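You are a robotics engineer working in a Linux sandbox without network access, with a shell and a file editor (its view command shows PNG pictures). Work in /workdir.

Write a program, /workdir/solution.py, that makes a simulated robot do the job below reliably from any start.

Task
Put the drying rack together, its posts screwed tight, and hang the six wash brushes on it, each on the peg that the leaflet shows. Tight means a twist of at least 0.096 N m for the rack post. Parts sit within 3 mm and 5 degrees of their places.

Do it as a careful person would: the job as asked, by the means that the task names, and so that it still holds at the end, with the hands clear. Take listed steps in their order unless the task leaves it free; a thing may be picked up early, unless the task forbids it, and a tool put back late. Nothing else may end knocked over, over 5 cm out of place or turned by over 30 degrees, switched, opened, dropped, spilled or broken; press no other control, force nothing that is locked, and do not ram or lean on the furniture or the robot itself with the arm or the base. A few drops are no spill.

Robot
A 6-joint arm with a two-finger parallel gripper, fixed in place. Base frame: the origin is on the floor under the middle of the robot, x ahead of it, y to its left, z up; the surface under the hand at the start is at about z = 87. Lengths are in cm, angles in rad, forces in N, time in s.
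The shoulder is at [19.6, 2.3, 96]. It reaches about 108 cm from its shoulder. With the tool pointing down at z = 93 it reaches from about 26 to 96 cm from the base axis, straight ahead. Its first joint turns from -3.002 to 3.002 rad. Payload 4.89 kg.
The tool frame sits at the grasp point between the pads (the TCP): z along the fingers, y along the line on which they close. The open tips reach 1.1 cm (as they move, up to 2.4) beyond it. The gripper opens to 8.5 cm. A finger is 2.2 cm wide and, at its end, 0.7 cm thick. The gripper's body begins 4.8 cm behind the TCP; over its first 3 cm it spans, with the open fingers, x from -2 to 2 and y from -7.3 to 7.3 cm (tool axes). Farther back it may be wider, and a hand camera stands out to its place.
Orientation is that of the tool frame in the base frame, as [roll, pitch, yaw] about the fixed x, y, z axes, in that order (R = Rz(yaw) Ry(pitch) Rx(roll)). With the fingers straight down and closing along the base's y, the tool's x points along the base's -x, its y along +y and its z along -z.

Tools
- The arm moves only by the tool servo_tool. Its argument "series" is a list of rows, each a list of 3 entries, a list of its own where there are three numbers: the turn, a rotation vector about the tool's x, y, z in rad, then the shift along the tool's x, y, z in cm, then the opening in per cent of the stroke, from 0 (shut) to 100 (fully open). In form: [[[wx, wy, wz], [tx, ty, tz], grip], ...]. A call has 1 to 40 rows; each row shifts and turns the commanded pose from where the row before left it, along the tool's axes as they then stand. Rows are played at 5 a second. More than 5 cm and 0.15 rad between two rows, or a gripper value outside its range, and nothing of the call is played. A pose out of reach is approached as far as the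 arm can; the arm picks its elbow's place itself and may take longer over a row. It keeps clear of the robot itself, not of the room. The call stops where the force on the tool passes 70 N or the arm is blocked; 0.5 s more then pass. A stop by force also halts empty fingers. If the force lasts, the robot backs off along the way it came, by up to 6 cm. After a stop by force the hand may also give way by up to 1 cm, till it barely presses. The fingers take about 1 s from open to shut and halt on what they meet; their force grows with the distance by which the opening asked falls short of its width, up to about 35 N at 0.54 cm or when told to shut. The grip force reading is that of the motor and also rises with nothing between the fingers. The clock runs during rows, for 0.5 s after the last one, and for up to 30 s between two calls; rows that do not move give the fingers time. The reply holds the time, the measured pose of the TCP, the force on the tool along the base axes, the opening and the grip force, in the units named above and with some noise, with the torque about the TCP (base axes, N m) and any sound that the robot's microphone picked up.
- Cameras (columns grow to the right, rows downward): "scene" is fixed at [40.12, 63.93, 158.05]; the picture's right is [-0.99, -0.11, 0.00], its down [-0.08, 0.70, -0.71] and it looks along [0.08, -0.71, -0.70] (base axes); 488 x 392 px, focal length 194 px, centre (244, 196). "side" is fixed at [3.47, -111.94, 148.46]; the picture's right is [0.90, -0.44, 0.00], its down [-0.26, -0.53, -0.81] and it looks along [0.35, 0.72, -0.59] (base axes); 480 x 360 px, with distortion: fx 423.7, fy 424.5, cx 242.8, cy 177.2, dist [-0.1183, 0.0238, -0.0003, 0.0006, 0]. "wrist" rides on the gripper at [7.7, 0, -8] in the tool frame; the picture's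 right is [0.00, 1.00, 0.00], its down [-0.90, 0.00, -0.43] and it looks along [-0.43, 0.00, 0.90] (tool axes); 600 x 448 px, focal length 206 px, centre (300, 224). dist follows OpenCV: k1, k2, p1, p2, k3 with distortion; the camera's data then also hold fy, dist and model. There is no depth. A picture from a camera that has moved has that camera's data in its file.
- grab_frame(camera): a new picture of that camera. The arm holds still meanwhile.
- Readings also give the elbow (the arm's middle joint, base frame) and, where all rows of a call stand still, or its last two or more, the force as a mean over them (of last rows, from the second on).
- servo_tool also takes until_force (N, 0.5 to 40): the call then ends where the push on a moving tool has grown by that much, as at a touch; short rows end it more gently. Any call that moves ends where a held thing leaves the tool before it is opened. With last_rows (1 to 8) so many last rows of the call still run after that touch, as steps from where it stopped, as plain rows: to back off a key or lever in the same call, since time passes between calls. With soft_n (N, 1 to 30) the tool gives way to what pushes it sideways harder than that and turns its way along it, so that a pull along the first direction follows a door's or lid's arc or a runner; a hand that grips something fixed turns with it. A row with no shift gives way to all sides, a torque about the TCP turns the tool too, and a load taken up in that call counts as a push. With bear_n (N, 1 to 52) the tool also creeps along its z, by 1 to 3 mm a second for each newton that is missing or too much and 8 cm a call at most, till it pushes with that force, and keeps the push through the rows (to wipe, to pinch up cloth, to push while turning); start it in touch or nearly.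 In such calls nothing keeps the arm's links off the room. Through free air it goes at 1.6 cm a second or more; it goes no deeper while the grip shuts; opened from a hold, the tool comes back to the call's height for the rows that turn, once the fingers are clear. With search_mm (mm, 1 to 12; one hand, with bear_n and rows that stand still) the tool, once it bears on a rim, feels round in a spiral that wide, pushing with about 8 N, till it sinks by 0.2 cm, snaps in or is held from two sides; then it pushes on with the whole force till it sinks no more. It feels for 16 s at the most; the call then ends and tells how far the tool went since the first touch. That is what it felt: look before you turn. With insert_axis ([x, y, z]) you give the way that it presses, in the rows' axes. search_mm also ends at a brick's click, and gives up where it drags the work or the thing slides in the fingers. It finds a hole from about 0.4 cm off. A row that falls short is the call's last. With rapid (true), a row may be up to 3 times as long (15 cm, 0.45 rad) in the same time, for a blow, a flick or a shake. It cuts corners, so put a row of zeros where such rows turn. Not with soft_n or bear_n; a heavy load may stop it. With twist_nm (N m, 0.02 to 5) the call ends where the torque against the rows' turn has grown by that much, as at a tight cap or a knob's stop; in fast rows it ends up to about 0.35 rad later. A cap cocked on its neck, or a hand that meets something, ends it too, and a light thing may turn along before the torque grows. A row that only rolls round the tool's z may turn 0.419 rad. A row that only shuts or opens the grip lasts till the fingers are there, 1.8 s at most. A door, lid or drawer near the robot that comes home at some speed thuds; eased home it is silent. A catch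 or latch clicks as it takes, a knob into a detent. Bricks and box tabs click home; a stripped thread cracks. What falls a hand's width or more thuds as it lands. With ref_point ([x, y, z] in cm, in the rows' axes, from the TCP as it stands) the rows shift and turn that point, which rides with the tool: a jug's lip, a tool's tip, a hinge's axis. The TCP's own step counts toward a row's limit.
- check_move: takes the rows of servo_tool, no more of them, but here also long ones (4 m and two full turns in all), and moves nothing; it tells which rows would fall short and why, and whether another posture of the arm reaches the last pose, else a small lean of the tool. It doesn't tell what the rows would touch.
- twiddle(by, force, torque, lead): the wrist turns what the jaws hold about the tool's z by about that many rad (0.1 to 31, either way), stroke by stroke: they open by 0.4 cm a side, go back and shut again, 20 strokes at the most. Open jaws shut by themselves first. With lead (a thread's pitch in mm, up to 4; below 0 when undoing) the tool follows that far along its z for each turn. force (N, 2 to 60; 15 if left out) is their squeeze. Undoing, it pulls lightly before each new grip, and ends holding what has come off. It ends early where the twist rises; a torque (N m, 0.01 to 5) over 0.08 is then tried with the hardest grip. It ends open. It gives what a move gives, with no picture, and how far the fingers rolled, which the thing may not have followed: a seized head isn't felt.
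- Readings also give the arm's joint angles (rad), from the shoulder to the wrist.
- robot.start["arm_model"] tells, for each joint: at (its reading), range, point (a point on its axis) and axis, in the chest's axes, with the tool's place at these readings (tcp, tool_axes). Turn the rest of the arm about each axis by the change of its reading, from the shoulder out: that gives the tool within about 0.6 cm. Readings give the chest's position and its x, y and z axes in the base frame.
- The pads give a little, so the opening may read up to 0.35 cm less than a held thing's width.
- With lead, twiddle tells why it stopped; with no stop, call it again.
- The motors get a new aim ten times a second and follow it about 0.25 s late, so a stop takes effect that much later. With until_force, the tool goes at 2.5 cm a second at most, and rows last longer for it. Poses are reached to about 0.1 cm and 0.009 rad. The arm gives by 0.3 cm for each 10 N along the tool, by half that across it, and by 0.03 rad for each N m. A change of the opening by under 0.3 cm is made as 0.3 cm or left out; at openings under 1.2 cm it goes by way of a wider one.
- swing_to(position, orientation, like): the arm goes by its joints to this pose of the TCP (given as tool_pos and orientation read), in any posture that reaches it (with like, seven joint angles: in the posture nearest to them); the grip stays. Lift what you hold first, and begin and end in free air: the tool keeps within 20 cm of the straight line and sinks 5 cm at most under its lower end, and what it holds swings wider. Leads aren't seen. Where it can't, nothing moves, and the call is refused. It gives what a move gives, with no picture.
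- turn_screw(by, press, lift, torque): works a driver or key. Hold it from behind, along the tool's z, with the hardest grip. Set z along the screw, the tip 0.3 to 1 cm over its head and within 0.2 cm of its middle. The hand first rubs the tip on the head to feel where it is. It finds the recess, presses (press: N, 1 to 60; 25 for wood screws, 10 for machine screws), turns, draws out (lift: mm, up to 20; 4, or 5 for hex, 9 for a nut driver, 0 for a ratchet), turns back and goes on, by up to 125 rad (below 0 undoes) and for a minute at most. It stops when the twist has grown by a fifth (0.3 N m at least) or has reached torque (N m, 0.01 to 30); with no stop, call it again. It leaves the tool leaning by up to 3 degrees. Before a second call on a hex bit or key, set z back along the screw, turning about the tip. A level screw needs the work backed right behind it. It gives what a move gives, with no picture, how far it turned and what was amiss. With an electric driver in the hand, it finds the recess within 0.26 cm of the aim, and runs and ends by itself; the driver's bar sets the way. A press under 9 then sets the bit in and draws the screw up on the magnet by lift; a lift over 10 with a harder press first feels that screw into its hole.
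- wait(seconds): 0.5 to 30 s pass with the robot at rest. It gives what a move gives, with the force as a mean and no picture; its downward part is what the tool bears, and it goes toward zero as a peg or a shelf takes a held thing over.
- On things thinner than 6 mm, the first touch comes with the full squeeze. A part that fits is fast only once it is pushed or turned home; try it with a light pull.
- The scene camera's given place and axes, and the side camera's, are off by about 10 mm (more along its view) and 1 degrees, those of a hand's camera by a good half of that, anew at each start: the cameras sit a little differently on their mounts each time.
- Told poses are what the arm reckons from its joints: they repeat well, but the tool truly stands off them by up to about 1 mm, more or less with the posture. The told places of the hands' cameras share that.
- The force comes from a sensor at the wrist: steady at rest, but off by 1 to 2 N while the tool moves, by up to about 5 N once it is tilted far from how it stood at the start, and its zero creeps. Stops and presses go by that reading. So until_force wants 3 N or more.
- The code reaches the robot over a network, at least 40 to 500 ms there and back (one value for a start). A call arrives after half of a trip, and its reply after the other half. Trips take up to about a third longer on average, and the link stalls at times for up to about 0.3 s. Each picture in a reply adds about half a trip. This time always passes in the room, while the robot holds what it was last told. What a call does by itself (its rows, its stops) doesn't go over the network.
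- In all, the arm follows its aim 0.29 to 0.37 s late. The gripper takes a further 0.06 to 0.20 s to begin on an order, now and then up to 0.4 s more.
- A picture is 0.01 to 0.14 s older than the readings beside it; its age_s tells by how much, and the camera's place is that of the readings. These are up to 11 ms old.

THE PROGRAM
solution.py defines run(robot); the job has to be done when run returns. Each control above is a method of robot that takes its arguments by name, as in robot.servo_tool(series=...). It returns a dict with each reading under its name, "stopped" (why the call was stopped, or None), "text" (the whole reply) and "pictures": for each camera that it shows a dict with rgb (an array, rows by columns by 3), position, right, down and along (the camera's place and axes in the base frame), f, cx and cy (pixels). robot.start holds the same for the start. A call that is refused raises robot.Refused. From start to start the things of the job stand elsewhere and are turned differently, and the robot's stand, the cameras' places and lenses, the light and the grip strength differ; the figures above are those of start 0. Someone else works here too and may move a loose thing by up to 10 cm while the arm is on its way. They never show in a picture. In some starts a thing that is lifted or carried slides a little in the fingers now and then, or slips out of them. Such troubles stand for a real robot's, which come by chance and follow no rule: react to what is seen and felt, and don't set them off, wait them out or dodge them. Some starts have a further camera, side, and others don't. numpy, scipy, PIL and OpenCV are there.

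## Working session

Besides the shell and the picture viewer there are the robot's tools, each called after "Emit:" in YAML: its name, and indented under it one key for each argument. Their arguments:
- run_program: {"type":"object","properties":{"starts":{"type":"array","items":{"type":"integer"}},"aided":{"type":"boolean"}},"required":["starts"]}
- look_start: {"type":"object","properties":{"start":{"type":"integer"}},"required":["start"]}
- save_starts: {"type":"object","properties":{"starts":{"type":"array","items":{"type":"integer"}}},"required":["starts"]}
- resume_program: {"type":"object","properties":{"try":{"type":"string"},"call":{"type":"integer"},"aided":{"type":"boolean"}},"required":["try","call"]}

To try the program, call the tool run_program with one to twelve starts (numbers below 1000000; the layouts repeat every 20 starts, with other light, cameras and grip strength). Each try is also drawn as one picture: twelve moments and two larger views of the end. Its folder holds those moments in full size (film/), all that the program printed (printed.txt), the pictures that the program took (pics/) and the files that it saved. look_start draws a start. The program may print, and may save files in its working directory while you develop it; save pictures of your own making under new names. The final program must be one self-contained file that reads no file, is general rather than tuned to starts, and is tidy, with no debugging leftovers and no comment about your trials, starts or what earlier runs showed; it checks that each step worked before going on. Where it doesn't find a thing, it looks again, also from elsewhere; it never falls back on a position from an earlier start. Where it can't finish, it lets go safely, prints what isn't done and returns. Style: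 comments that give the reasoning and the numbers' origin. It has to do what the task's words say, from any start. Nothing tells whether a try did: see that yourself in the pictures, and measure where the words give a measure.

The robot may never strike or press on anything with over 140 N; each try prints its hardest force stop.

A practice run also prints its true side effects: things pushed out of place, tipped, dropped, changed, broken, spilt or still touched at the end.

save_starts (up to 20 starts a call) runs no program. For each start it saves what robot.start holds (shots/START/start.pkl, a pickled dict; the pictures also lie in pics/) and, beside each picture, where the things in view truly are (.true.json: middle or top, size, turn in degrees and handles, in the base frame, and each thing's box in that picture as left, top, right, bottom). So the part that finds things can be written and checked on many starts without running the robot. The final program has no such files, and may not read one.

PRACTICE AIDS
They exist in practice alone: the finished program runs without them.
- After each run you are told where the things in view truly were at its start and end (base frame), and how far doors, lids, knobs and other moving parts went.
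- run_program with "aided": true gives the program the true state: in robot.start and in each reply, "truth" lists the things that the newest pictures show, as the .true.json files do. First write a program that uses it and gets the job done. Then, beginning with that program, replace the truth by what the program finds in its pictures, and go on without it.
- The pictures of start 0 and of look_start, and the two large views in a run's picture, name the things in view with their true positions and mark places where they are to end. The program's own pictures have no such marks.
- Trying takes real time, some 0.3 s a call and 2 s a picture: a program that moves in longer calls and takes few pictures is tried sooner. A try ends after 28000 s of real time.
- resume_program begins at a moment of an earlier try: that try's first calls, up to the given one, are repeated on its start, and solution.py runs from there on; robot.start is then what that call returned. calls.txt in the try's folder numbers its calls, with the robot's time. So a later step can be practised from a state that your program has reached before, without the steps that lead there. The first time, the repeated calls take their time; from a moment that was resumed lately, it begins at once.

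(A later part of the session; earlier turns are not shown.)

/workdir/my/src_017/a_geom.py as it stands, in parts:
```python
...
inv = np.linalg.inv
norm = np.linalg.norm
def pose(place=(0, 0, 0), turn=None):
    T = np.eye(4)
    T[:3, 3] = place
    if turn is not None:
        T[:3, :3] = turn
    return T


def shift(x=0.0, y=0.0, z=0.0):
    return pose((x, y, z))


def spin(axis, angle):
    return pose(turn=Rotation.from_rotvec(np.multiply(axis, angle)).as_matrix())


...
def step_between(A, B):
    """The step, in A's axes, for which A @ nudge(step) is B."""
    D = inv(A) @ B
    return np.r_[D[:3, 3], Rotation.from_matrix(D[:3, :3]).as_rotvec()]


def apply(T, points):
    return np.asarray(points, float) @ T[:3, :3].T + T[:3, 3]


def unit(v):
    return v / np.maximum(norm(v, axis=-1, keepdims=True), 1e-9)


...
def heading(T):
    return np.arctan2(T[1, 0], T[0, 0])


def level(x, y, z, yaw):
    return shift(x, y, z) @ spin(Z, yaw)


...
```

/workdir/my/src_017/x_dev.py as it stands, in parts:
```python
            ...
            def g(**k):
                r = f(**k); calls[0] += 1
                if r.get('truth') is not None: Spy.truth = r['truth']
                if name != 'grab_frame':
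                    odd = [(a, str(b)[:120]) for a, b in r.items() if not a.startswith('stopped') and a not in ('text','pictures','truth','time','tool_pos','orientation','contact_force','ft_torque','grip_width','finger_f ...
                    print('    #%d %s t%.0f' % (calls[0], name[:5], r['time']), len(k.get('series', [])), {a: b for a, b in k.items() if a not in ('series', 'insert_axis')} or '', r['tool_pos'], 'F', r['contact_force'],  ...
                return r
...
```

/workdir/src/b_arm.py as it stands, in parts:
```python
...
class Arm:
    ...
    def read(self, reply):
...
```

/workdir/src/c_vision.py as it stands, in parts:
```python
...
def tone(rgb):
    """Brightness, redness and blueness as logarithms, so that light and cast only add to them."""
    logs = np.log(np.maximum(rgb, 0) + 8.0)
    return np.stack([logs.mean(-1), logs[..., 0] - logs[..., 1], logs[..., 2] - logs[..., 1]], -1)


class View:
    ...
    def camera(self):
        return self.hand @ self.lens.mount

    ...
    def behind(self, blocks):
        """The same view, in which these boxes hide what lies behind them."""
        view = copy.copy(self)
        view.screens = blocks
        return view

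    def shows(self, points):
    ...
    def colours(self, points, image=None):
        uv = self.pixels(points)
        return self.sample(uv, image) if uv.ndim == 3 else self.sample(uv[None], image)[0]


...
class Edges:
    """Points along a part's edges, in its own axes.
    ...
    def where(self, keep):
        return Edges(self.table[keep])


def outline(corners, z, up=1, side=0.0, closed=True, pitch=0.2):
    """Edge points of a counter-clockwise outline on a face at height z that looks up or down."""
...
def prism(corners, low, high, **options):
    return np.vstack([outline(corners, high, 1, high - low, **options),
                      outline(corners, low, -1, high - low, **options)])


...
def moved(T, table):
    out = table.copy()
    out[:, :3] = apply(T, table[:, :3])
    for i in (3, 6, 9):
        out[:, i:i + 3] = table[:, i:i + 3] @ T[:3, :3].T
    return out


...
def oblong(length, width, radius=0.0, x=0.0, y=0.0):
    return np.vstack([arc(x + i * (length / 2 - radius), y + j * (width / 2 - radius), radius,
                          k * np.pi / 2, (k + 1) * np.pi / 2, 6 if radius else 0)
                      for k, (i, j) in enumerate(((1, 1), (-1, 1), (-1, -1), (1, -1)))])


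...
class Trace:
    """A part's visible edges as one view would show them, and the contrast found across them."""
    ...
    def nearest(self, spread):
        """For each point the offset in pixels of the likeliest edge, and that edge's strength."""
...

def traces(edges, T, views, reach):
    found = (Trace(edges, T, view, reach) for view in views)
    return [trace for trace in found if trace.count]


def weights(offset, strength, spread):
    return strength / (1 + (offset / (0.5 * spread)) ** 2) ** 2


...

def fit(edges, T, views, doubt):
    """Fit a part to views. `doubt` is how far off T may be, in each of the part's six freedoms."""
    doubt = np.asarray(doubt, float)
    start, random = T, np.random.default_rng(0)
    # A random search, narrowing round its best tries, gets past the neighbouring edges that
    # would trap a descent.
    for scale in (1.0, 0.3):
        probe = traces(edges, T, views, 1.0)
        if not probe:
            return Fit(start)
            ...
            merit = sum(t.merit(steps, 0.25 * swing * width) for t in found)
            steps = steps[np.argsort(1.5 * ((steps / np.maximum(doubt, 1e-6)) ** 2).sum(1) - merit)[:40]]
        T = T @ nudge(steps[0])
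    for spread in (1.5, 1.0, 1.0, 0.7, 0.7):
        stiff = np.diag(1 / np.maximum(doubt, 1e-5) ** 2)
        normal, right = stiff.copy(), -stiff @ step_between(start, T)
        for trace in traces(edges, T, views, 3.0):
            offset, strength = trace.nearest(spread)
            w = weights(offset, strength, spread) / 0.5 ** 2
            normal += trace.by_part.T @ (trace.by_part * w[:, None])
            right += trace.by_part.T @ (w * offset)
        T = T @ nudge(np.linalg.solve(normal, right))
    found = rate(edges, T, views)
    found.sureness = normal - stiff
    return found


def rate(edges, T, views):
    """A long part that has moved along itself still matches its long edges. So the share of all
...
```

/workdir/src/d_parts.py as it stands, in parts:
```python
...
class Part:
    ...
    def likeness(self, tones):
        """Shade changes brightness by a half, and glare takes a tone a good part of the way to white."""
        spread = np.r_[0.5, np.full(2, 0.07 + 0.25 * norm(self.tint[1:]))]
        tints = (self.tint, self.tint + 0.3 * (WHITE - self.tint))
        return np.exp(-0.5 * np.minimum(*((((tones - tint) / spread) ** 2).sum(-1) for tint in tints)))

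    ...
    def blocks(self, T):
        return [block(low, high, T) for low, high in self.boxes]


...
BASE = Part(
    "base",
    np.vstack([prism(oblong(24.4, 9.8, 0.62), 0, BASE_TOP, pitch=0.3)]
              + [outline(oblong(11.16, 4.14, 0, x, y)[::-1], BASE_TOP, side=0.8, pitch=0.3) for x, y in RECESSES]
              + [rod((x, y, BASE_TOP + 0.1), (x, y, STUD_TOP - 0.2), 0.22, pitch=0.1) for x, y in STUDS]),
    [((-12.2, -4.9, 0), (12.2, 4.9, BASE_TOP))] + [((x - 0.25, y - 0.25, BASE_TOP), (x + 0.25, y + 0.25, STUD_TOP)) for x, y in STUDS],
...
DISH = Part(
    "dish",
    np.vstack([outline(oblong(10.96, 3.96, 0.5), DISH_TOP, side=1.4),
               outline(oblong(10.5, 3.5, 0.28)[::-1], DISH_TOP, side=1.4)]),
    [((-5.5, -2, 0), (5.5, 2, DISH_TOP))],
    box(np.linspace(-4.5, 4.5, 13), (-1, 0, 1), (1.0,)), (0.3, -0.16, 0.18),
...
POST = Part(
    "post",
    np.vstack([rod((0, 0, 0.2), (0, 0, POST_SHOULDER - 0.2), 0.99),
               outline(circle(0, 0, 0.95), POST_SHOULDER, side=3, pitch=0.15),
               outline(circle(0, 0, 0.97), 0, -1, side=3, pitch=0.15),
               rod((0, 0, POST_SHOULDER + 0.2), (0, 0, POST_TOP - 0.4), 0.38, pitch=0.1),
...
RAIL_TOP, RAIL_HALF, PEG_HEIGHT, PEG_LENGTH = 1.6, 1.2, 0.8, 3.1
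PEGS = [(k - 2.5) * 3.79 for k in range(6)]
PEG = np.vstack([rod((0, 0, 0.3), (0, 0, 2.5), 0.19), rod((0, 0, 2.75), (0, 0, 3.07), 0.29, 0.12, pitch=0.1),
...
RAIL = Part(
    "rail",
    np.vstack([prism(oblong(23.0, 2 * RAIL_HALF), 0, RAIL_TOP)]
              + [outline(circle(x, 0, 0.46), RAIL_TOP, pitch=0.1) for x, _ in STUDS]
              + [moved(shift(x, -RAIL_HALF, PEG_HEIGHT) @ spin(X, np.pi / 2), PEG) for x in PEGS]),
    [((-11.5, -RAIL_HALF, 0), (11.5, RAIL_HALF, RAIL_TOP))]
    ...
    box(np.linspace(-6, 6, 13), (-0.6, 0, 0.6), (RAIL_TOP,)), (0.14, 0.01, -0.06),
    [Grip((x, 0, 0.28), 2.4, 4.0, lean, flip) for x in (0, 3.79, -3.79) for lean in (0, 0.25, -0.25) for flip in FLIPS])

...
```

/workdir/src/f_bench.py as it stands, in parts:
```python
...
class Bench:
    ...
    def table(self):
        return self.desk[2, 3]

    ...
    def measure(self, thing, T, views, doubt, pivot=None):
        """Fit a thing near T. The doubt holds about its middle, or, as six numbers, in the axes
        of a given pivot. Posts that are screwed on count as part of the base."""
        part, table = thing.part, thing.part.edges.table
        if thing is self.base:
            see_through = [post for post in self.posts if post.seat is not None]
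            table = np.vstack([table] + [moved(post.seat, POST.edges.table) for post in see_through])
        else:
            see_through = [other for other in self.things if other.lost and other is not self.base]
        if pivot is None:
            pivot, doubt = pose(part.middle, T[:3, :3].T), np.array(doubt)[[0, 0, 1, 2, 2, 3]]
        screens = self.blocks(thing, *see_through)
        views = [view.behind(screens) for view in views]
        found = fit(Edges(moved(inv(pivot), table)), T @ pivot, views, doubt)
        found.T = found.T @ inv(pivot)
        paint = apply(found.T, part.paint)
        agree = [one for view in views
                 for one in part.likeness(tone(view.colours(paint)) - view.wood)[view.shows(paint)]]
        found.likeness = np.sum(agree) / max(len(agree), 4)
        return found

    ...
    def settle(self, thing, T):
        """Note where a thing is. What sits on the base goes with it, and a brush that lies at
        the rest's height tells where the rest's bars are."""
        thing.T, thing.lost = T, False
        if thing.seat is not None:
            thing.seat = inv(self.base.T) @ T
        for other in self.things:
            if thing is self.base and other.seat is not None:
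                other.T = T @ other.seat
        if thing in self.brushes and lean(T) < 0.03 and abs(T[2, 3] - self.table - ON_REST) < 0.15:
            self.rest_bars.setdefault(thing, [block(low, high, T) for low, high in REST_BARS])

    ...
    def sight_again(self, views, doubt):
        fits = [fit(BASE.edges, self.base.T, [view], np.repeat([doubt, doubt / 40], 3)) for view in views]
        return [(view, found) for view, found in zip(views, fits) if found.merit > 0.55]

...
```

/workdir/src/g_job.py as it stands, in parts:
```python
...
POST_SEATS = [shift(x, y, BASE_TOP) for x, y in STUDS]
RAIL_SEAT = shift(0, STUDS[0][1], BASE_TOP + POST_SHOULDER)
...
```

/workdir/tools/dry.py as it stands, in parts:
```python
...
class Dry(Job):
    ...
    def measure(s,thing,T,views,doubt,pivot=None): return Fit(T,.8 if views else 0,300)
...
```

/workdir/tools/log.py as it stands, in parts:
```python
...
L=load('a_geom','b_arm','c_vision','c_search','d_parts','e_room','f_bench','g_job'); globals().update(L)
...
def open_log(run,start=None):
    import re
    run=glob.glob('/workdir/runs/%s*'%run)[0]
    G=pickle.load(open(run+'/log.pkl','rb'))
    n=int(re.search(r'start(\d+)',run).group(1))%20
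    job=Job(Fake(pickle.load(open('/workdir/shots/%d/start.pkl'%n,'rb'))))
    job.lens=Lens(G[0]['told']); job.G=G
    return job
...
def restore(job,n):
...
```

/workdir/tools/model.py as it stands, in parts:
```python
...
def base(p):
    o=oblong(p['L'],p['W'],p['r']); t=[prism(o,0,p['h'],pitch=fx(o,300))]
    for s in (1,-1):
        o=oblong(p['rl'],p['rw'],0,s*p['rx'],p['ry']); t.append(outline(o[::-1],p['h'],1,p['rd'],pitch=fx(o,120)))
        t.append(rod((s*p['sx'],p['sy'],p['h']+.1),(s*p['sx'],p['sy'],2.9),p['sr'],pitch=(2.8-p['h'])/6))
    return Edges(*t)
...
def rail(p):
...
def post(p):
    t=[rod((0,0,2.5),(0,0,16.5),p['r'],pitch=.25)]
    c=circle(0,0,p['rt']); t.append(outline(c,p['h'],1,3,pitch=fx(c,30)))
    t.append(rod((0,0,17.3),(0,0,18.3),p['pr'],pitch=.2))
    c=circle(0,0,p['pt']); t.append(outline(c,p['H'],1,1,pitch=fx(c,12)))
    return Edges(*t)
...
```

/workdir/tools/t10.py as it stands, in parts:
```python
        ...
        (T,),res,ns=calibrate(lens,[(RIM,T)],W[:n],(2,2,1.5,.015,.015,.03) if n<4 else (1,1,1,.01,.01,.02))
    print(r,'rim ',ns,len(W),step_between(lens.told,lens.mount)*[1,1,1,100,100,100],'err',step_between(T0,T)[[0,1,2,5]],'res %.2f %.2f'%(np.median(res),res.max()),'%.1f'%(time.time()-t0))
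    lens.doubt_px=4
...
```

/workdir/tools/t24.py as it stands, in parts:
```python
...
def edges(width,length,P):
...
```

```bash
cd /workdir && sed -i 's/np.vstack(\[prism(oblong(24.4, 9.8, 0.62), 0, BASE_TOP, pitch=0.3)\]/np.vstack([prism(oblong(24.4, 9.8, 0.62), 0.35, BASE_TOP, pitch=0.3)]  # it stands on feet/' src/d_parts.py && cd tools && cat > t33.py <<'E'
# per-class residuals for rail / dish / post, from multi-view 6-dof fits
from log import *
def classes(part):
    t=part.edges.table; x,y,z=t[:,:3].T; r=t[:,12]
    if part is RAIL:
        bar=(r==0)&(y>-1.3); hole=bar&(np.abs(y)<.6)&(np.abs(x)<9); end=bar&(np.abs(x)>11.45)
        return dict(hole=hole,top_end=end&(z>1),bot_end=end&(z<1),top_front=bar&~hole&~end&(z>1)&(y<0),top_back=bar&~hole&~end&(z>1)&(y>0),
            bot_front=bar&~hole&~end&(z<1)&(y<0),bot_back=bar&~hole&~end&(z<1)&(y>0),peg=(r!=0)&(y>-3.8),knob=(r!=0)&(y<-3.8),ring=(r==0)&(y<-3))
    if part is DISH:
        outer=(np.abs(x)>5.3)|(np.abs(y)>1.85); long=np.abs(t[:,3])>.9; short=np.abs(t[:,4])>.9
        return dict(out_long=outer&long,out_short=outer&short,in_long=~outer&long,in_short=~outer&short)
    return dict(low=(r!=0)&(z<1.5),mid=(r!=0)&(z>1.5)&(z<17),pin=(r!=0)&(z>17),shoulder=(r==0)&(z>16)&(z<17),foot=(r==0)&(z<1),top=(r==0)&(z>18))
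res={}
for run in ['018_start7','018_start19','018_start14','018_start17','018_start4','017_start0','017_start5']:
    job=open_log(run)
    for n in range(10,len(job.G)):
        v=restore(job,n)
        for th in [job.rail,*job.dishes,*job.posts]:
            if th.lost or th.T is None or th is job.held or norm(th.middle-v.camera[:3,3])>30: continue
            f=job.measure(th,th.T,[v],(.15,.1,.01,.01))
            if f.score<.5 or f.count<120: continue
            t=Trace(th.part.edges,f.T,v.behind(job.blocks(th)),3); o,s=t.nearest(1.0)
            tab=th.part.edges.table[t.seen]; eye=apply(inv(f.T),v.camera[:3,3]); sight=unit(eye-tab[:,:3])
            out=np.where(tab[:,12:]!=0,np.sign(tab[:,12:])*unit(np.cross(tab[:,3:6],sight)),unit(np.cross(tab[:,3:6],Z)))
            a=(t.by_part[:,:3]*out).sum(1); near=(sight*out).sum(1)>0
            for k,m in classes(th.part).items():
                m=m[t.seen]
                for tag,mm in (('',m),) if (tab[m,12]!=0).any() else ((' near',m&near),(' far',m&~near)):
                    res.setdefault(th.part.name+' '+k+tag,[]).append(np.c_[o,a,t.by_part[:,2],s][mm])
for k,r in sorted(res.items()):
    r=np.vstack(r); n=len(r)
    if n<60: continue
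    hit=(r[:,3]*np.exp(-.5*(r[:,0]/.6)**2)).mean(); r=r[r[:,3]>.3]; A=r[:,1:3]; w=np.ones(len(r))
    for _ in range(8):
        x=np.linalg.solve((A.T*w)@A+20*np.eye(2),(A.T*w)@r[:,0]); w=1/(1+((r[:,0]-A@x)/.4)**2)
    print('%-22s n%6d hit %.2f'%(k,n,hit),'out,up',x,'px %.2f -> %.2f'%(np.sqrt(np.median(r[:,0]**2)),np.sqrt(np.median((r[:,0]-A@x)**2))))
E
python3 t33.py
```

```text
Traceback (most recent call last):
  File "/workdir/tools/t33.py", line 22, in <module>
    t=Trace(th.part.edges,f.T,v.behind(job.blocks(th)),3); o,s=t.nearest(1.0)
                                                               ~~~~~~~~~^^^^^
  File "lib", line 519, in nearest
AttributeError: 'Trace' object has no attribute 'half'
```

```bash
cd /workdir/tools && sed -i 's/t=Trace(th.part.edges,f.T,v.behind(job.blocks(th)),3); o,s=t.nearest(1.0)/t=Trace(th.part.edges,f.T,v.behind(job.blocks(th)),3)\n            if not t.count: continue\n            o,s=t.nearest(1.0)/' t33.py && python3 t33.py
```

```text
dish in_long far       n  5985 hit 0.80 out,up [0.003 0.005] px 0.13 -> 0.13
dish in_long near      n  7311 hit 0.73 out,up [ 0.011 -0.008] px 0.24 -> 0.21
dish in_short far      n  1541 hit 0.81 out,up [ 0.007 -0.008] px 0.14 -> 0.14
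dish in_short near     n  2700 hit 0.78 out,up [0.02  0.019] px 0.20 -> 0.19
dish out_long far      n 10020 hit 0.88 out,up [0.007 0.001] px 0.13 -> 0.11
dish out_long near     n  4911 hit 0.68 out,up [0.013 0.   ] px 0.20 -> 0.18
dish out_short far     n  3481 hit 0.89 out,up [ 0.005 -0.003] px 0.09 -> 0.10
dish out_short near    n  1323 hit 0.82 out,up [0.007 0.011] px 0.13 -> 0.13
post low               n   990 hit 0.79 out,up [-0.003 -0.   ] px 0.24 -> 0.24
post mid               n 16998 hit 0.85 out,up [-0.003 -0.   ] px 0.12 -> 0.12
post pin               n   720 hit 0.85 out,up [-0.002  0.   ] px 0.14 -> 0.14
post shoulder far      n   600 hit 0.50 out,up [-0.018  0.04 ] px 0.60 -> 0.63
post shoulder near     n   503 hit 0.51 out,up [-0.018 -0.016] px 0.50 -> 0.38
post top far           n   895 hit 0.68 out,up [ 0.019 -0.004] px 0.32 -> 0.29
post top near          n   789 hit 0.63 out,up [0.011 0.004] px 0.24 -> 0.23
rail bot_back far      n   515 hit 0.96 out,up [0.01  0.004] px 0.08 -> 0.08
rail bot_back near     n  3853 hit 0.94 out,up [-0.002  0.003] px 0.08 -> 0.07
rail bot_end far       n   170 hit 0.86 out,up [0.018 0.03 ] px 0.19 -> 0.09
rail bot_end near      n   110 hit 0.71 out,up [-0.003  0.019] px 0.20 -> 0.17
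rail bot_front near    n 11932 hit 0.53 out,up [-0.029  0.034] px 0.64 -> 0.25
rail hole far          n  1332 hit 0.88 out,up [-0.006 -0.004] px 0.16 -> 0.15
rail hole near         n  2301 hit 0.85 out,up [-0.011  0.005] px 0.22 -> 0.19
rail knob              n  6064 hit 0.56 out,up [0.005 0.012] px 0.56 -> 0.53
rail peg               n 16090 hit 0.68 out,up [-0.003  0.006] px 0.30 -> 0.29
rail ring far          n  4881 hit 0.64 out,up [-0.009  0.012] px 0.41 -> 0.38
rail ring near         n  6552 hit 0.54 out,up [0.017 0.018] px 0.57 -> 0.56
rail top_back far      n 14589 hit 0.84 out,up [-0.005  0.004] px 0.11 -> 0.11
rail top_back near     n  3599 hit 0.98 out,up [-0.001 -0.002] px 0.04 -> 0.03
rail top_end far       n  3423 hit 0.62 out,up [ 0.008 -0.035] px 0.29 -> 0.30
rail top_end near      n   157 hit 0.89 out,up [-0.011 -0.012] px 0.14 -> 0.12
rail top_front far     n  4118 hit 0.76 out,up [-0.004 -0.004] px 0.14 -> 0.13
rail top_front near    n 16043 hit 0.93 out,up [-0.018 -0.016] px 0.09 -> 0.08
```

```bash
cd /workdir && cp -r src my/src_018 && python3 - <<'E'
import re
def sub(f,a,b,n=1):
    s=open(f).read(); assert s.count(a)>=1,(f,a); assert n==0 or s.count(a)==n,(f,a,s.count(a)); open(f,'w').write(s.replace(a,b))
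f='src/c_vision.py'
sub(f,'''def traces(edges, T, views, reach):
    found = (Trace(edges, T, view, reach) for view in views)
''','''def traces(pairs, T, reach):
    found = (Trace(edges, T, view, reach) for edges, view in pairs)
''')
sub(f,'''def fit(edges, T, views, doubt):
    """Fit a part to views. `doubt` is how far off T may be, in each of the part's six freedoms."""''',
'''POINTS = [1e9]
def fit(pairs, T, doubt):
    """Fit a part to pairs of edges and a view. `doubt` is how far off T may be, in each of its six freedoms."""''')
sub(f,'traces(edges, T, views, ','traces(pairs, T, ',0)
sub(f,'rate(edges, T, views)','rate(pairs, T)',0)
sub(f,'w = weights(offset, strength, spread) / 0.5 ** 2','w = weights(offset, strength, spread) / 0.5 ** 2 * min(POINTS[0] / trace.count, 1)')
f='src/f_bench.py'
sub(f,'''        of a given pivot. Posts that are screwed on count as part of the base."""
        part, table = thing.part, thing.part.edges.table
        if thing is self.base:
            see_through = [post for post in self.posts if post.seat is not None]
            table = np.vstack([table] + [moved(post.seat, POST.edges.table) for post in see_through])
        else:
            see_through = [other for other in self.things if other.lost and other is not self.base]
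        if pivot is None:
            pivot, doubt = pose(part.middle, T[:3, :3].T), np.array(doubt)[[0, 0, 1, 2, 2, 3]]
        screens = self.blocks(thing, *see_through)
        views = [view.behind(screens) for view in views]
        found = fit(Edges(moved(inv(pivot), table)), T @ pivot, views, doubt)
        found.T = found.T @ inv(pivot)
        paint = apply(found.T, part.paint)
        agree = [one for view in views
                 for one in part.likeness(tone(view.colours(paint)) - view.wood)[view.shows(paint)]]
''','''        of a given pivot. The posts and the rail, once seated, count as part of the base."""
        part = thing.part
        if pivot is None:
            pivot, doubt = pose(part.middle, T[:3, :3].T), np.array(doubt)[[0, 0, 1, 2, 2, 3]]
        places = {other: other.T for other in self.things if not other.lost or other is self.base}
        places.update({other: T @ other.seat for other in self.things if thing is self.base and other.seat is not None})
        places[thing] = T
        joined = [other for other in (*self.posts, self.rail) if thing is self.base and other.seat is not None]
        pairs = []
        for piece in [thing] + joined:
            edges = Edges(moved(inv(T @ pivot) @ places[piece], piece.part.edges.table))
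            screens = sum((other.part.blocks(place) for other, place in places.items() if other is not piece), [])
            pairs += [(edges, view.behind(screens)) for view in views]
        found = fit(pairs, T @ pivot, doubt)
        found.T = found.T @ inv(pivot)
        paint = apply(found.T, part.paint)
        agree = [one for _, view in pairs[:len(views)]
                 for one in part.likeness(tone(view.colours(paint)) - view.wood)[view.shows(paint)]]
''')
sub(f,'''        if thing.seat is not None:
            thing.seat = inv(self.base.T) @ T
''','')
sub(f,'fit(BASE.edges, self.base.T, [view], np.repeat','fit([(BASE.edges, view)], self.base.T, np.repeat')
sub('src/d_parts.py','np.vstack([prism(oblong(23.0, 2 * RAIL_HALF), 0, RAIL_TOP)]','np.vstack([outline(oblong(23.0, 2.37), RAIL_TOP - 0.01, side=1.5), outline(oblong(23.0, 2.35), 0.035, -1, side=1.5)]')
E
cd tools && cat > t34.py <<'E'
# rail estimators at the hanging views, against truth
from log import *
import pickle
RUNS=['018_start7','018_start19','018_start14','018_start17','018_start4','017_start0','017_start5','018_start16']
def cases():
    for run in RUNS:
        job=open_log(run)
        ns=[n for n,g in enumerate(job.G) if g['held'] is not None and g['held']>=7 and g['state'][6][2] is not None and g['hand'][2,3]>98 and g['hand'][2,3]<106 and n<70 and any(t['name']=='peg rail' for t in g['truth'])]
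        yield run,job,ns
def prep(job,n):
    v=restore(job,n); job.rail.seat=RAIL_SEAT
    for p,s in zip(job.posts,POST_SEATS): p.seat=s
    job.settle(job.base,job.base.T); return v
ROCK=shift(y=-0.9)
def old(job,v,n):
    return job.G[n+1]['state'][6][0],0
def nominal(job,v,n): return job.rail.T,0
def plane(job,v,n):
    f=job.measure(job.base,job.base.T,[v],(0.25,0,0,0.02)); return f.T@RAIL_SEAT,f.score
def plane_rail(job,v,n):
    f=job.measure(job.base,job.base.T,[v],(0.25,0,0,0.02)); job.settle(job.base,f.T)
    return job.measure(job.rail,f.T@RAIL_SEAT,[v],(0.04,0.04,0.05,0.02,0.002,0.003),ROCK).T,f.score
def six(job,v,n):
    f=job.measure(job.base,job.base.T,[v],(0.2,0.2,0.08,0.003,0.003,0.01),RAIL_SEAT); return f.T@RAIL_SEAT,f.score
def six_rail(job,v,n):
    f=job.measure(job.base,job.base.T,[v],(0.2,0.2,0.08,0.003,0.003,0.01),RAIL_SEAT); job.settle(job.base,f.T)
    return job.measure(job.rail,f.T@RAIL_SEAT,[v],(0.03,0.03,0.02,0.02,0.001,0.002),ROCK).T,f.score
if __name__=='__main__':
  for est,pts in ((old,0),(nominal,0),(plane,1e9),(plane_rail,1e9),(plane_rail,30),(six,1e9),(six,30),(six_rail,30)):
    L['POINTS'][0]=pts; allE=[]; out=[]; sc=[]
    for run,job,ns in cases():
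        E=[]
        for n in ns:
            v=prep(job,n); T,s=est(job,v,n); r=[t for t in v.truth if t['name']=='peg rail'][0]
            R=level(*r['centre'],heading(T)); e=apply(inv(R),apply(T,RAIL.middle)); E.append(np.r_[e,np.degrees(np.arcsin(T[2,1]))-r['tilt']]); sc.append(s)
        E=np.array(E); allE.append(E-E.mean(0)); out.append(E.mean(0))
    A=np.vstack(allE); out=np.array(out)
    print('%-11s %g'%(est.__name__,pts),'within',A.std(0),'max',np.abs(A).max(0),'| run means',out.mean(0),out.std(0),'score',np.percentile(sc,[0,10,50]).round(2))
E
time python3 t34.py
```

```text
old         0 within [0.045 0.081 0.029 0.311] max [0.161 0.334 0.101 0.799] | run means [ 0.023 -0.062  0.01   0.089] [0.057 0.106 0.058 0.181] score [0. 0. 0.]
nominal     0 within [0.025 0.029 0.    0.731] max [0.091 0.079 0.    1.333] | run means [-0.043 -0.025  0.082 -0.568] [0.055 0.055 0.061 0.266] score [0. 0. 0.]
plane       1e+09 within [0.065 0.089 0.    0.731] max [0.217 0.349 0.    1.333] | run means [-0.044 -0.147  0.082 -0.568] [0.041 0.101 0.061 0.266] score [0.22 0.37 0.5 ]
plane_rail  1e+09 within [0.055 0.082 0.026 0.436] max [0.186 0.317 0.081 2.117] | run means [-0.01  -0.143  0.043  0.046] [0.033 0.079 0.066 0.39 ] score [0.22 0.37 0.5 ]
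plane_rail  30 within [0.058 0.083 0.02  0.505] max [0.212 0.348 0.058 1.85 ] | run means [-0.026 -0.144  0.054 -0.051] [0.033 0.094 0.064 0.282] score [0.22 0.38 0.51]
six         1e+09 within [0.029 0.048 0.032 0.683] max [0.099 0.151 0.083 1.36 ] | run means [-0.01  -0.096  0.02  -0.445] [0.032 0.065 0.054 0.32 ] score [0.44 0.55 0.7 ]
six         30 within [0.032 0.045 0.03  0.701] max [0.09  0.13  0.077 1.339] | run means [-0.012 -0.071  0.011 -0.615] [0.038 0.07  0.053 0.28 ] score [0.41 0.52 0.67]
six_rail    30 within [0.031 0.046 0.03  0.4  ] max [0.091 0.138 0.068 0.966] | run means [-0.007 -0.078  0.006 -0.043] [0.034 0.069 0.053 0.261] score [0.41 0.52 0.67]
real	1m32.103s
user	3m1.154s
sys	0m0.507s
```

```bash
cd /workdir/tools && cat > t35.py <<'E'
from t34 import *
L['POINTS'][0]=1e9
for run,job,ns in cases():
    print(run)
    for n in ns[1::2][:6]:
        v=prep(job,n); f=job.measure(job.base,job.base.T,[v],(0.2,0.2,0.1,0.01,0.01,0.01),RAIL_SEAT); T=f.T@RAIL_SEAT
        b=job.held; r=[t for t in v.truth if t['name']=='peg rail'][0]; tb=[t for t in v.truth if t['name']==b.part.name.replace(' ',' wash ')]
        if not tb: continue
        R=level(0,0,0,heading(T)); 
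        B=v.hand@inv(job.G[n+1]['hold'])
        print(n,b.part.name[:3],'flip' if v.hand[2,0]<0 else '    ','s%.2f'%f.score,'step',step_between(job.rail.T,T),'rail',apply(inv(R),apply(T,RAIL.middle)-r['centre']).round(2),'brush',apply(inv(R),apply(B,b.part.middle)-tb[0]['centre']).round(2))
E
python3 t35.py
```

```text
018_start7
34 red      s0.70 step [ 0.022 -0.11  -0.028  0.003  0.    -0.   ] rail [ 0.01 -0.13  0.01] brush [ 0.08 -0.03 -0.05]
38 yel      s0.71 step [ 0.061 -0.084 -0.054  0.006 -0.001 -0.004] rail [ 0.05 -0.1  -0.02] brush [ 0.01  0.03 -0.07]
42 gre      s0.71 step [ 0.05  -0.109 -0.038  0.007 -0.001 -0.004] rail [ 0.03 -0.13 -0.01] brush [ 0.07  0.05 -0.1 ]
46 blu      s0.71 step [ 0.025 -0.147 -0.009  0.014 -0.001 -0.005] rail [ 0.01 -0.17  0.01] brush [ 0.04 -0.03 -0.11]
50 whi      s0.66 step [ 0.032 -0.151 -0.009  0.019  0.001 -0.   ] rail [ 0.02 -0.18 -0.  ] brush [ 0.04 -0.07 -0.03]
54 bla      s0.67 step [ 0.031 -0.128 -0.018  0.031  0.003  0.003] rail [ 0.03 -0.17 -0.03] brush [ 0.09  0.02 -0.07]
018_start19
33 red      s0.76 step [-0.098 -0.073 -0.067  0.001 -0.001  0.002] rail [-0.04 -0.14  0.08] brush [-0.01 -0.09  0.01]
37 yel      s0.72 step [-0.075 -0.057 -0.087  0.005 -0.003 -0.001] rail [-0.02 -0.13  0.05] brush [-0.07 -0.02 -0.03]
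41 gre      s0.73 step [-0.085 -0.057 -0.078  0.008 -0.002 -0.001] rail [-0.03 -0.13  0.06] brush [-0.03 -0.04 -0.02]
45 blu      s0.70 step [-0.084 -0.055 -0.053  0.014 -0.001 -0.   ] rail [-0.03 -0.13  0.08] brush [-0.03 -0.02 -0.01]
49 whi      s0.70 step [-0.071 -0.054 -0.048  0.016 -0.003 -0.001] rail [-0.02 -0.13  0.08] brush [-0.07 -0.07  0.1 ]
53 bla      s0.66 step [-0.082 -0.039 -0.039  0.019 -0.001  0.002] rail [-0.02 -0.12  0.08] brush [-0.04  0.06 -0.03]
018_start14
33 red flip s0.83 step [ 0.052  0.012 -0.073  0.001 -0.001 -0.001] rail [ 0.02 -0.02  0.07] brush [ 0.02 -0.05  0.02]
37 yel flip s0.84 step [ 0.096  0.025 -0.073 -0.002  0.001  0.003] rail [-0.04 -0.09  0.07] brush [-0.03 -0.13  0.04]
41 gre      s0.72 step [ 0.133 -0.037 -0.078  0.004  0.001  0.004] rail [-0.   -0.16  0.06] brush [ 0.04 -0.08  0.05]
45 blu flip s0.89 step [ 0.052 -0.02  -0.103  0.002 -0.002 -0.003] rail [-0.09 -0.14  0.03] brush [ 0.03 -0.14  0.06]
49 whi      s0.62 step [ 0.127 -0.102 -0.072  0.019  0.004  0.009] rail [ 0.   -0.24  0.04] brush [-0.01 -0.15  0.09]
53 bla flip s0.82 step [ 0.044 -0.021 -0.121  0.001 -0.002 -0.002] rail [-0.1  -0.14  0.02] brush [-0.05 -0.14 -0.03]
018_start17
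35 red      s0.66 step [-0.036 -0.104 -0.082 -0.004  0.004  0.002] rail [-0.06 -0.12  0.07] brush [ 0.01 -0.1   0.08]
39 yel flip s0.65 step [ 0.036  0.004 -0.083 -0.007  0.004  0.006] rail [ 0.02 -0.01  0.08] brush [-0.05 -0.16 -0.01]
43 gre      s0.60 step [ 0.05  -0.048 -0.068 -0.     0.006  0.006] rail [-0.02 -0.15  0.08] brush [-0.16 -0.12  0.06]
47 blu      s0.52 step [ 0.086 -0.076 -0.018  0.02   0.002  0.002] rail [ 0.01 -0.19  0.1 ] brush [ 0.01 -0.09  0.05]
51 whi      s0.51 step [ 0.06  -0.105 -0.022  0.017  0.006  0.012] rail [-0.   -0.22  0.1 ] brush [ 0.03 -0.13  0.13]
55 bla      s0.49 step [ 0.087 -0.291  0.091  0.008  0.001  0.004] rail [ 0.01 -0.4   0.23] brush [ 0.   -0.08  0.08]
018_start4
39 red      s0.67 step [-0.041 -0.185 -0.05   0.002  0.002  0.006] rail [-0.09 -0.15  0.08] brush [ 0.03 -0.04  0.04]
43 yel      s0.67 step [ 0.011 -0.134 -0.063  0.002  0.     0.003] rail [-0.04 -0.1   0.06] brush [ 0.03 -0.05  0.05]
52 gre      s0.66 step [ 0.023 -0.121 -0.075  0.007 -0.001  0.002] rail [-0.03 -0.09  0.04] brush [ 0.05  0.02 -0.1 ]
61 blu      s0.64 step [ 0.002 -0.121 -0.076  0.003  0.001  0.004] rail [-0.05 -0.09  0.05] brush [ 0.   -0.02 -0.02]
65 whi      s0.64 step [ 0.01  -0.153 -0.054  0.019  0.003  0.006] rail [-0.04 -0.13  0.05] brush [ 0.02 -0.15  0.06]
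69 bla      s0.62 step [ 0.034 -0.254  0.004  0.009  0.     0.002] rail [-0.02 -0.23  0.12] brush [ 0.03 -0.01 -0.09]
017_start0
31 red      s0.75 step [-0.038  0.007  0.002  0.     0.003  0.004] rail [ 0.   -0.04  0.01] brush [0.01 0.12 0.02]
35 yel      s0.73 step [ 0.015 -0.08   0.013  0.007  0.002  0.002] rail [ 0.01 -0.04  0.01] brush [-0.05  0.2  -0.18]
39 gre      s0.73 step [ 0.047 -0.026  0.021  0.008  0.002  0.003] rail [ 0.04 -0.    0.02] brush [-0.07 -0.23 -0.23]
41 gre      s0.75 step [ 0.026 -0.02  -0.016  0.007  0.001  0.004] rail [ 0.02  0.   -0.02] brush [-0.11  0.19 -0.16]
45 blu      s0.74 step [ 0.029 -0.108  0.026  0.025  0.001  0.001] rail [ 0.04 -0.06 -0.01] brush [ 0.03 -0.3  -0.19]
49 whi      s0.68 step [ 0.03  -0.091  0.029  0.025  0.003  0.007] rail [ 0.04 -0.04 -0.  ] brush [-0.03  0.05  0.09]
017_start5
65 red      s0.73 step [-0.036  0.013 -0.037  0.002  0.004  0.008] rail [-0.06  0.03 -0.02] brush [-0.03  0.06 -0.06]
69 yel      s0.72 step [ 0.009 -0.038 -0.023  0.002  0.004  0.004] rail [-0.04  0.04 -0.  ] brush [ 0.01  0.16 -0.08]
018_start16
44 red      s0.68 step [ 0.065 -0.077 -0.045 -0.004  0.003  0.002] rail [ 0.01 -0.12 -0.02] brush [-0.03 -0.01 -0.08]
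48 yel      s0.75 step [ 0.175  0.045 -0.174 -0.003  0.003 -0.004] rail [ 0.12  0.   -0.15] brush [-0.1   0.01 -0.07]
52 gre      s0.74 step [ 0.125 -0.022 -0.159  0.001  0.003 -0.005] rail [-0.05 -0.16 -0.14] brush [-0.01  0.02 -0.07]
61 blu flip s0.72 step [ 0.077 -0.032 -0.047 -0.001  0.002 -0.007] rail [-0.03 -0.08 -0.02] brush [-0.05 -0.15 -0.07]
```

```bash
cd /workdir && sed -i 's/PEGS = \[(k - 2.5) \* 3.79 for k in range(6)\]/PEGS = [(k - 2.5) * 3.8 for k in range(6)]/; s/for x in (0, 3.79, -3.79)/for x in (0, 3.8, -3.8)/' src/d_parts.py && cd tools && cat > t36.py <<'E'
from t34 import *
def run_est(pts,d1,d2,verbose=False):
  L['POINTS'][0]=pts; R_=[];S=[]
  for run,job,ns in cases():
    seat=RAIL_SEAT
    for n in ns:
        v=prep(job,n); job.rail.seat=seat; job.settle(job.base,job.base.T)
        rack=job.measure(job.base,job.base.T,[v],d1,RAIL_SEAT)
        keep=job.base.T; job.settle(job.base,rack.T)
        rail=job.measure(job.rail,rack.T@seat,[v],d2,ROCK); T=rail.T
        tilt=np.clip(step_between(rack.T@RAIL_SEAT,T)[3],0,.05); seat=RAIL_SEAT@ROCK@spin(X,tilt)@inv(ROCK)
        b=job.held; r=[t for t in v.truth if t['name']=='peg rail'][0]; tb=[t for t in v.truth if t['name']==b.part.name.replace(' ',' wash ')]
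        S.append((rack.score,rail.score))
        if not tb or run.startswith('017'): continue
        R=level(0,0,0,heading(T)); B=v.hand@inv(job.G[n+1]['hold'])
        e=apply(inv(R),apply(T,RAIL.middle)-r['centre'])-apply(inv(R),apply(B,b.part.middle)-tb[0]['centre'])
        R_.append(np.r_[e,v.hand[2,0]<0,np.degrees(tilt)-r['tilt']])
        if verbose: print(run,n,b.part.name[:3],'%.2f %.2f'%S[-1],R_[-1])
  R_=np.array(R_); S=np.array(S)
  for fl in (0,1): m=R_[:,3]==fl; print(pts,'flip',fl,m.sum(),'mean',R_[m].mean(0),'std',R_[m].std(0),'max',np.abs(R_[m]-R_[m].mean(0)).max(0))
  print('   scores',np.percentile(S[:,0],[0,5,50]),np.percentile(S[:,1],[0,5,50]),np.percentile(S.max(1),[0,5,50]))
if __name__=='__main__':
  run_est(1e9,(0.2,0.2,0.1,0.004,0.004,0.01),(0.03,0.03,0.02,0.02,0.001,0.002))
  run_est(30,(0.2,0.2,0.1,0.004,0.004,0.01),(0.03,0.03,0.02,0.02,0.001,0.002))
  run_est(15,(0.15,0.1,0.1,0.003,0.003,0.006),(0.03,0.02,0.02,0.02,0.001,0.002))
E
time python3 t36.py
```

```text
1000000000.0 flip 0 56 mean [-0.01  -0.085  0.031  0.     0.33 ] std [0.064 0.048 0.058 0.    0.324] max [0.22  0.131 0.116 0.    0.949]
1000000000.0 flip 1 13 mean [-0.013  0.038  0.016  1.    -0.307] std [0.065 0.044 0.035 0.    0.35 ] max [0.113 0.114 0.072 0.    0.713]
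   scores [0.516 0.615 0.722] [0.608 0.634 0.72 ] [0.621 0.653 0.735]
30 flip 0 56 mean [-0.002 -0.063  0.019  0.     0.441] std [0.065 0.064 0.057 0.    0.377] max [0.217 0.181 0.112 0.    1.25 ]
30 flip 1 13 mean [-0.021  0.039  0.015  1.    -0.301] std [0.058 0.034 0.029 0.    0.371] max [0.1   0.081 0.057 0.    0.658]
   scores [0.515 0.587 0.706] [0.563 0.584 0.669] [0.568 0.624 0.71 ]
15 flip 0 56 mean [-0.011 -0.067  0.021  0.     0.308] std [0.067 0.063 0.054 0.    0.448] max [0.221 0.163 0.111 0.    1.868]
15 flip 1 13 mean [-0.023  0.039  0.015  1.    -0.301] std [0.056 0.045 0.029 0.    0.403] max [0.094 0.094 0.059 0.    0.816]
   scores [0.43  0.573 0.699] [0.42  0.536 0.644] [0.482 0.573 0.701]
real	0m54.603s
user	1m47.902s
sys	0m0.476s
```

```bash
cd /workdir && grep -H -B3 "left the tool" runs/0{1[0-8]}*/printed.txt | grep "servo" | cut -c1-200; awk '/== right dish/,/== draw/' runs/018_start4/printed.txt | cut -c1-170 | tail -42
```

```text
      offset [-0.051  0.01   1.593]
      offset [-0.051  0.01   1.593]
      offset [-0.051  0.01   1.593]
    #72 servo t155 12 {'until_force': 9.0} [46.28, -64.19, 91.82] F [0.4, -0.6, 1.0] w 4.0 stopped in row 10: the force on the tool changed by as much as was ask 
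      offset [ 0.111 -0.004  0.413]
    #73 servo t158 14  [46.26, -64.09, 91.81] F [-2.1, -1.2, 5.4] w 4.0  
    #74 servo t160 5 {'until_force': 9.0} [46.26, -64.07, 91.82] F [-0.4, 0.4, 1.5] w 4.0 stopped in row 5: the force on the tool changed by as much as was aske 
      offset [-0.01  -0.014  0.413]
    #75 servo t164 14  [46.28, -64.23, 91.72] F [-0.5, -4.2, 2.4] w 4.0  
    #76 servo t165 5 {'until_force': 9.0} [46.27, -64.23, 91.73] F [0.1, -0.2, 1.4] w 4.0 stopped in row 4: the force on the tool changed by as much as was aske 
      offset [ 0.15  -0.012  0.323]
    #77 servo t167 4  [46.25, -63.99, 93.0] F [0.1, -0.4, -0.3] w 4.0  
right dish: the dish stopped 0.3 cm over its seat
    #78 servo t168 2  [46.31, -64.06, 92.98] F [-0.1, -0.1, 0.0] w 4.0  
    #79 view 24
      fit dish v[24] s0.46 l0.60 n179 step [ 0.076  0.019  0.034 -0.002 -0.015  0.   ] mid [ 46.228 -64.027  90.766]
      fit dish v[24] s0.74 l0.62 n176 step [ 0.151 -0.015  0.156 -0.003 -0.073 -0.004] mid [ 46.259 -63.997  90.886]
      fit dish v[24] s0.66 l0.63 n182 step [-0.189 -0.095 -0.268  0.008 -0.029 -0.016] mid [ 46.375 -64.291  90.464]
      fit dish v[24] s0.74 l0.62 n176 step [ 0.153 -0.015  0.156 -0.003 -0.074 -0.004] mid [ 46.259 -63.996  90.887]
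      fit base v[24] s0.77 l0.50 n138 step [-0.033 -0.005  0.     0.     0.    -0.001] mid [ 47.383 -58.158  88.68 ]
      fit base v[24] s0.85 l0.49 n137 step [ 0.404 -0.006 -0.     0.     0.    -0.001] mid [ 47.421 -58.593  88.68 ]
    #80 servo t169 2  [46.26, -63.97, 92.88] F [-0.4, -0.4, 1.0] w 4.0  
    #81 view 25
      fit dish v[25] s0.69 l0.69 n176 step [-0.002  0.002  0.    -0.     0.    -0.   ] mid [ 46.208 -64.068  90.787]
      fit dish v[25] s0.69 l0.69 n176 step [-0.003  0.001 -0.    -0.001  0.    -0.   ] mid [ 46.208 -64.069  90.787]
      fit dish v[25] s0.69 l0.69 n176 step [-0.003  0.001  0.    -0.001  0.    -0.   ] mid [ 46.208 -64.068  90.788]
      fit dish v[25] s0.69 l0.69 n175 step [-0.003  0.001 -0.001 -0.001  0.    -0.   ] mid [ 46.208 -64.068  90.786]
      fit base v[25] s0.74 l0.56 n120 step [0.108 0.012 0.    0.    0.    0.001] mid [ 47.405 -58.265  88.68 ]
      fit base v[25] s0.71 l0.55 n120 step [-0.005  0.013  0.     0.     0.     0.   ] mid [ 47.396 -58.153  88.68 ]
    #82 servo t171 2  [46.29, -64.08, 92.85] F [-0.4, -0.4, 0.7] w 4.0  
      offset [-0.013  0.017  1.598]
      offset [-0.013  0.017  1.598]
      offset [-0.013  0.017  1.598]
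    #83 servo t174 12 {'until_force': 9.0} [46.27, -64.1, 91.43] F [0.3, -0.7, 1.7] w 4.0 stopped in row 12: the force on the tool changed by as much as was ask 
      offset [0.011 0.002 0.178]
    #84 servo t176 2  [46.27, -64.1, 91.43] F [0.3, -0.2, 0.8] w 5.4  
    #85 servo t178 6  [46.26, -63.65, 96.43] F [0.0, -0.5, 0.3] w 5.4  
    #86 view 26
      fit base v[26] s0.84 l0.72 n175 step [ 0.14   0.003  0.     0.     0.    -0.   ] mid [ 47.42  -58.405  88.68 ]
      fit base v[26] s0.84 l0.72 n175 step [ 0.141  0.003  0.     0.     0.    -0.   ] mid [ 47.42  -58.406  88.68 ]
      fit dish v[26] s0.68 l0.86 n198 step [-0.02   0.055  0.     0.    -0.     0.004] mid [ 46.285 -64.307  89.16 ]
== draw the base near #86 cpu 35grep: runs/0{1[0-8]}*/printed.txt: No such file or directory
```

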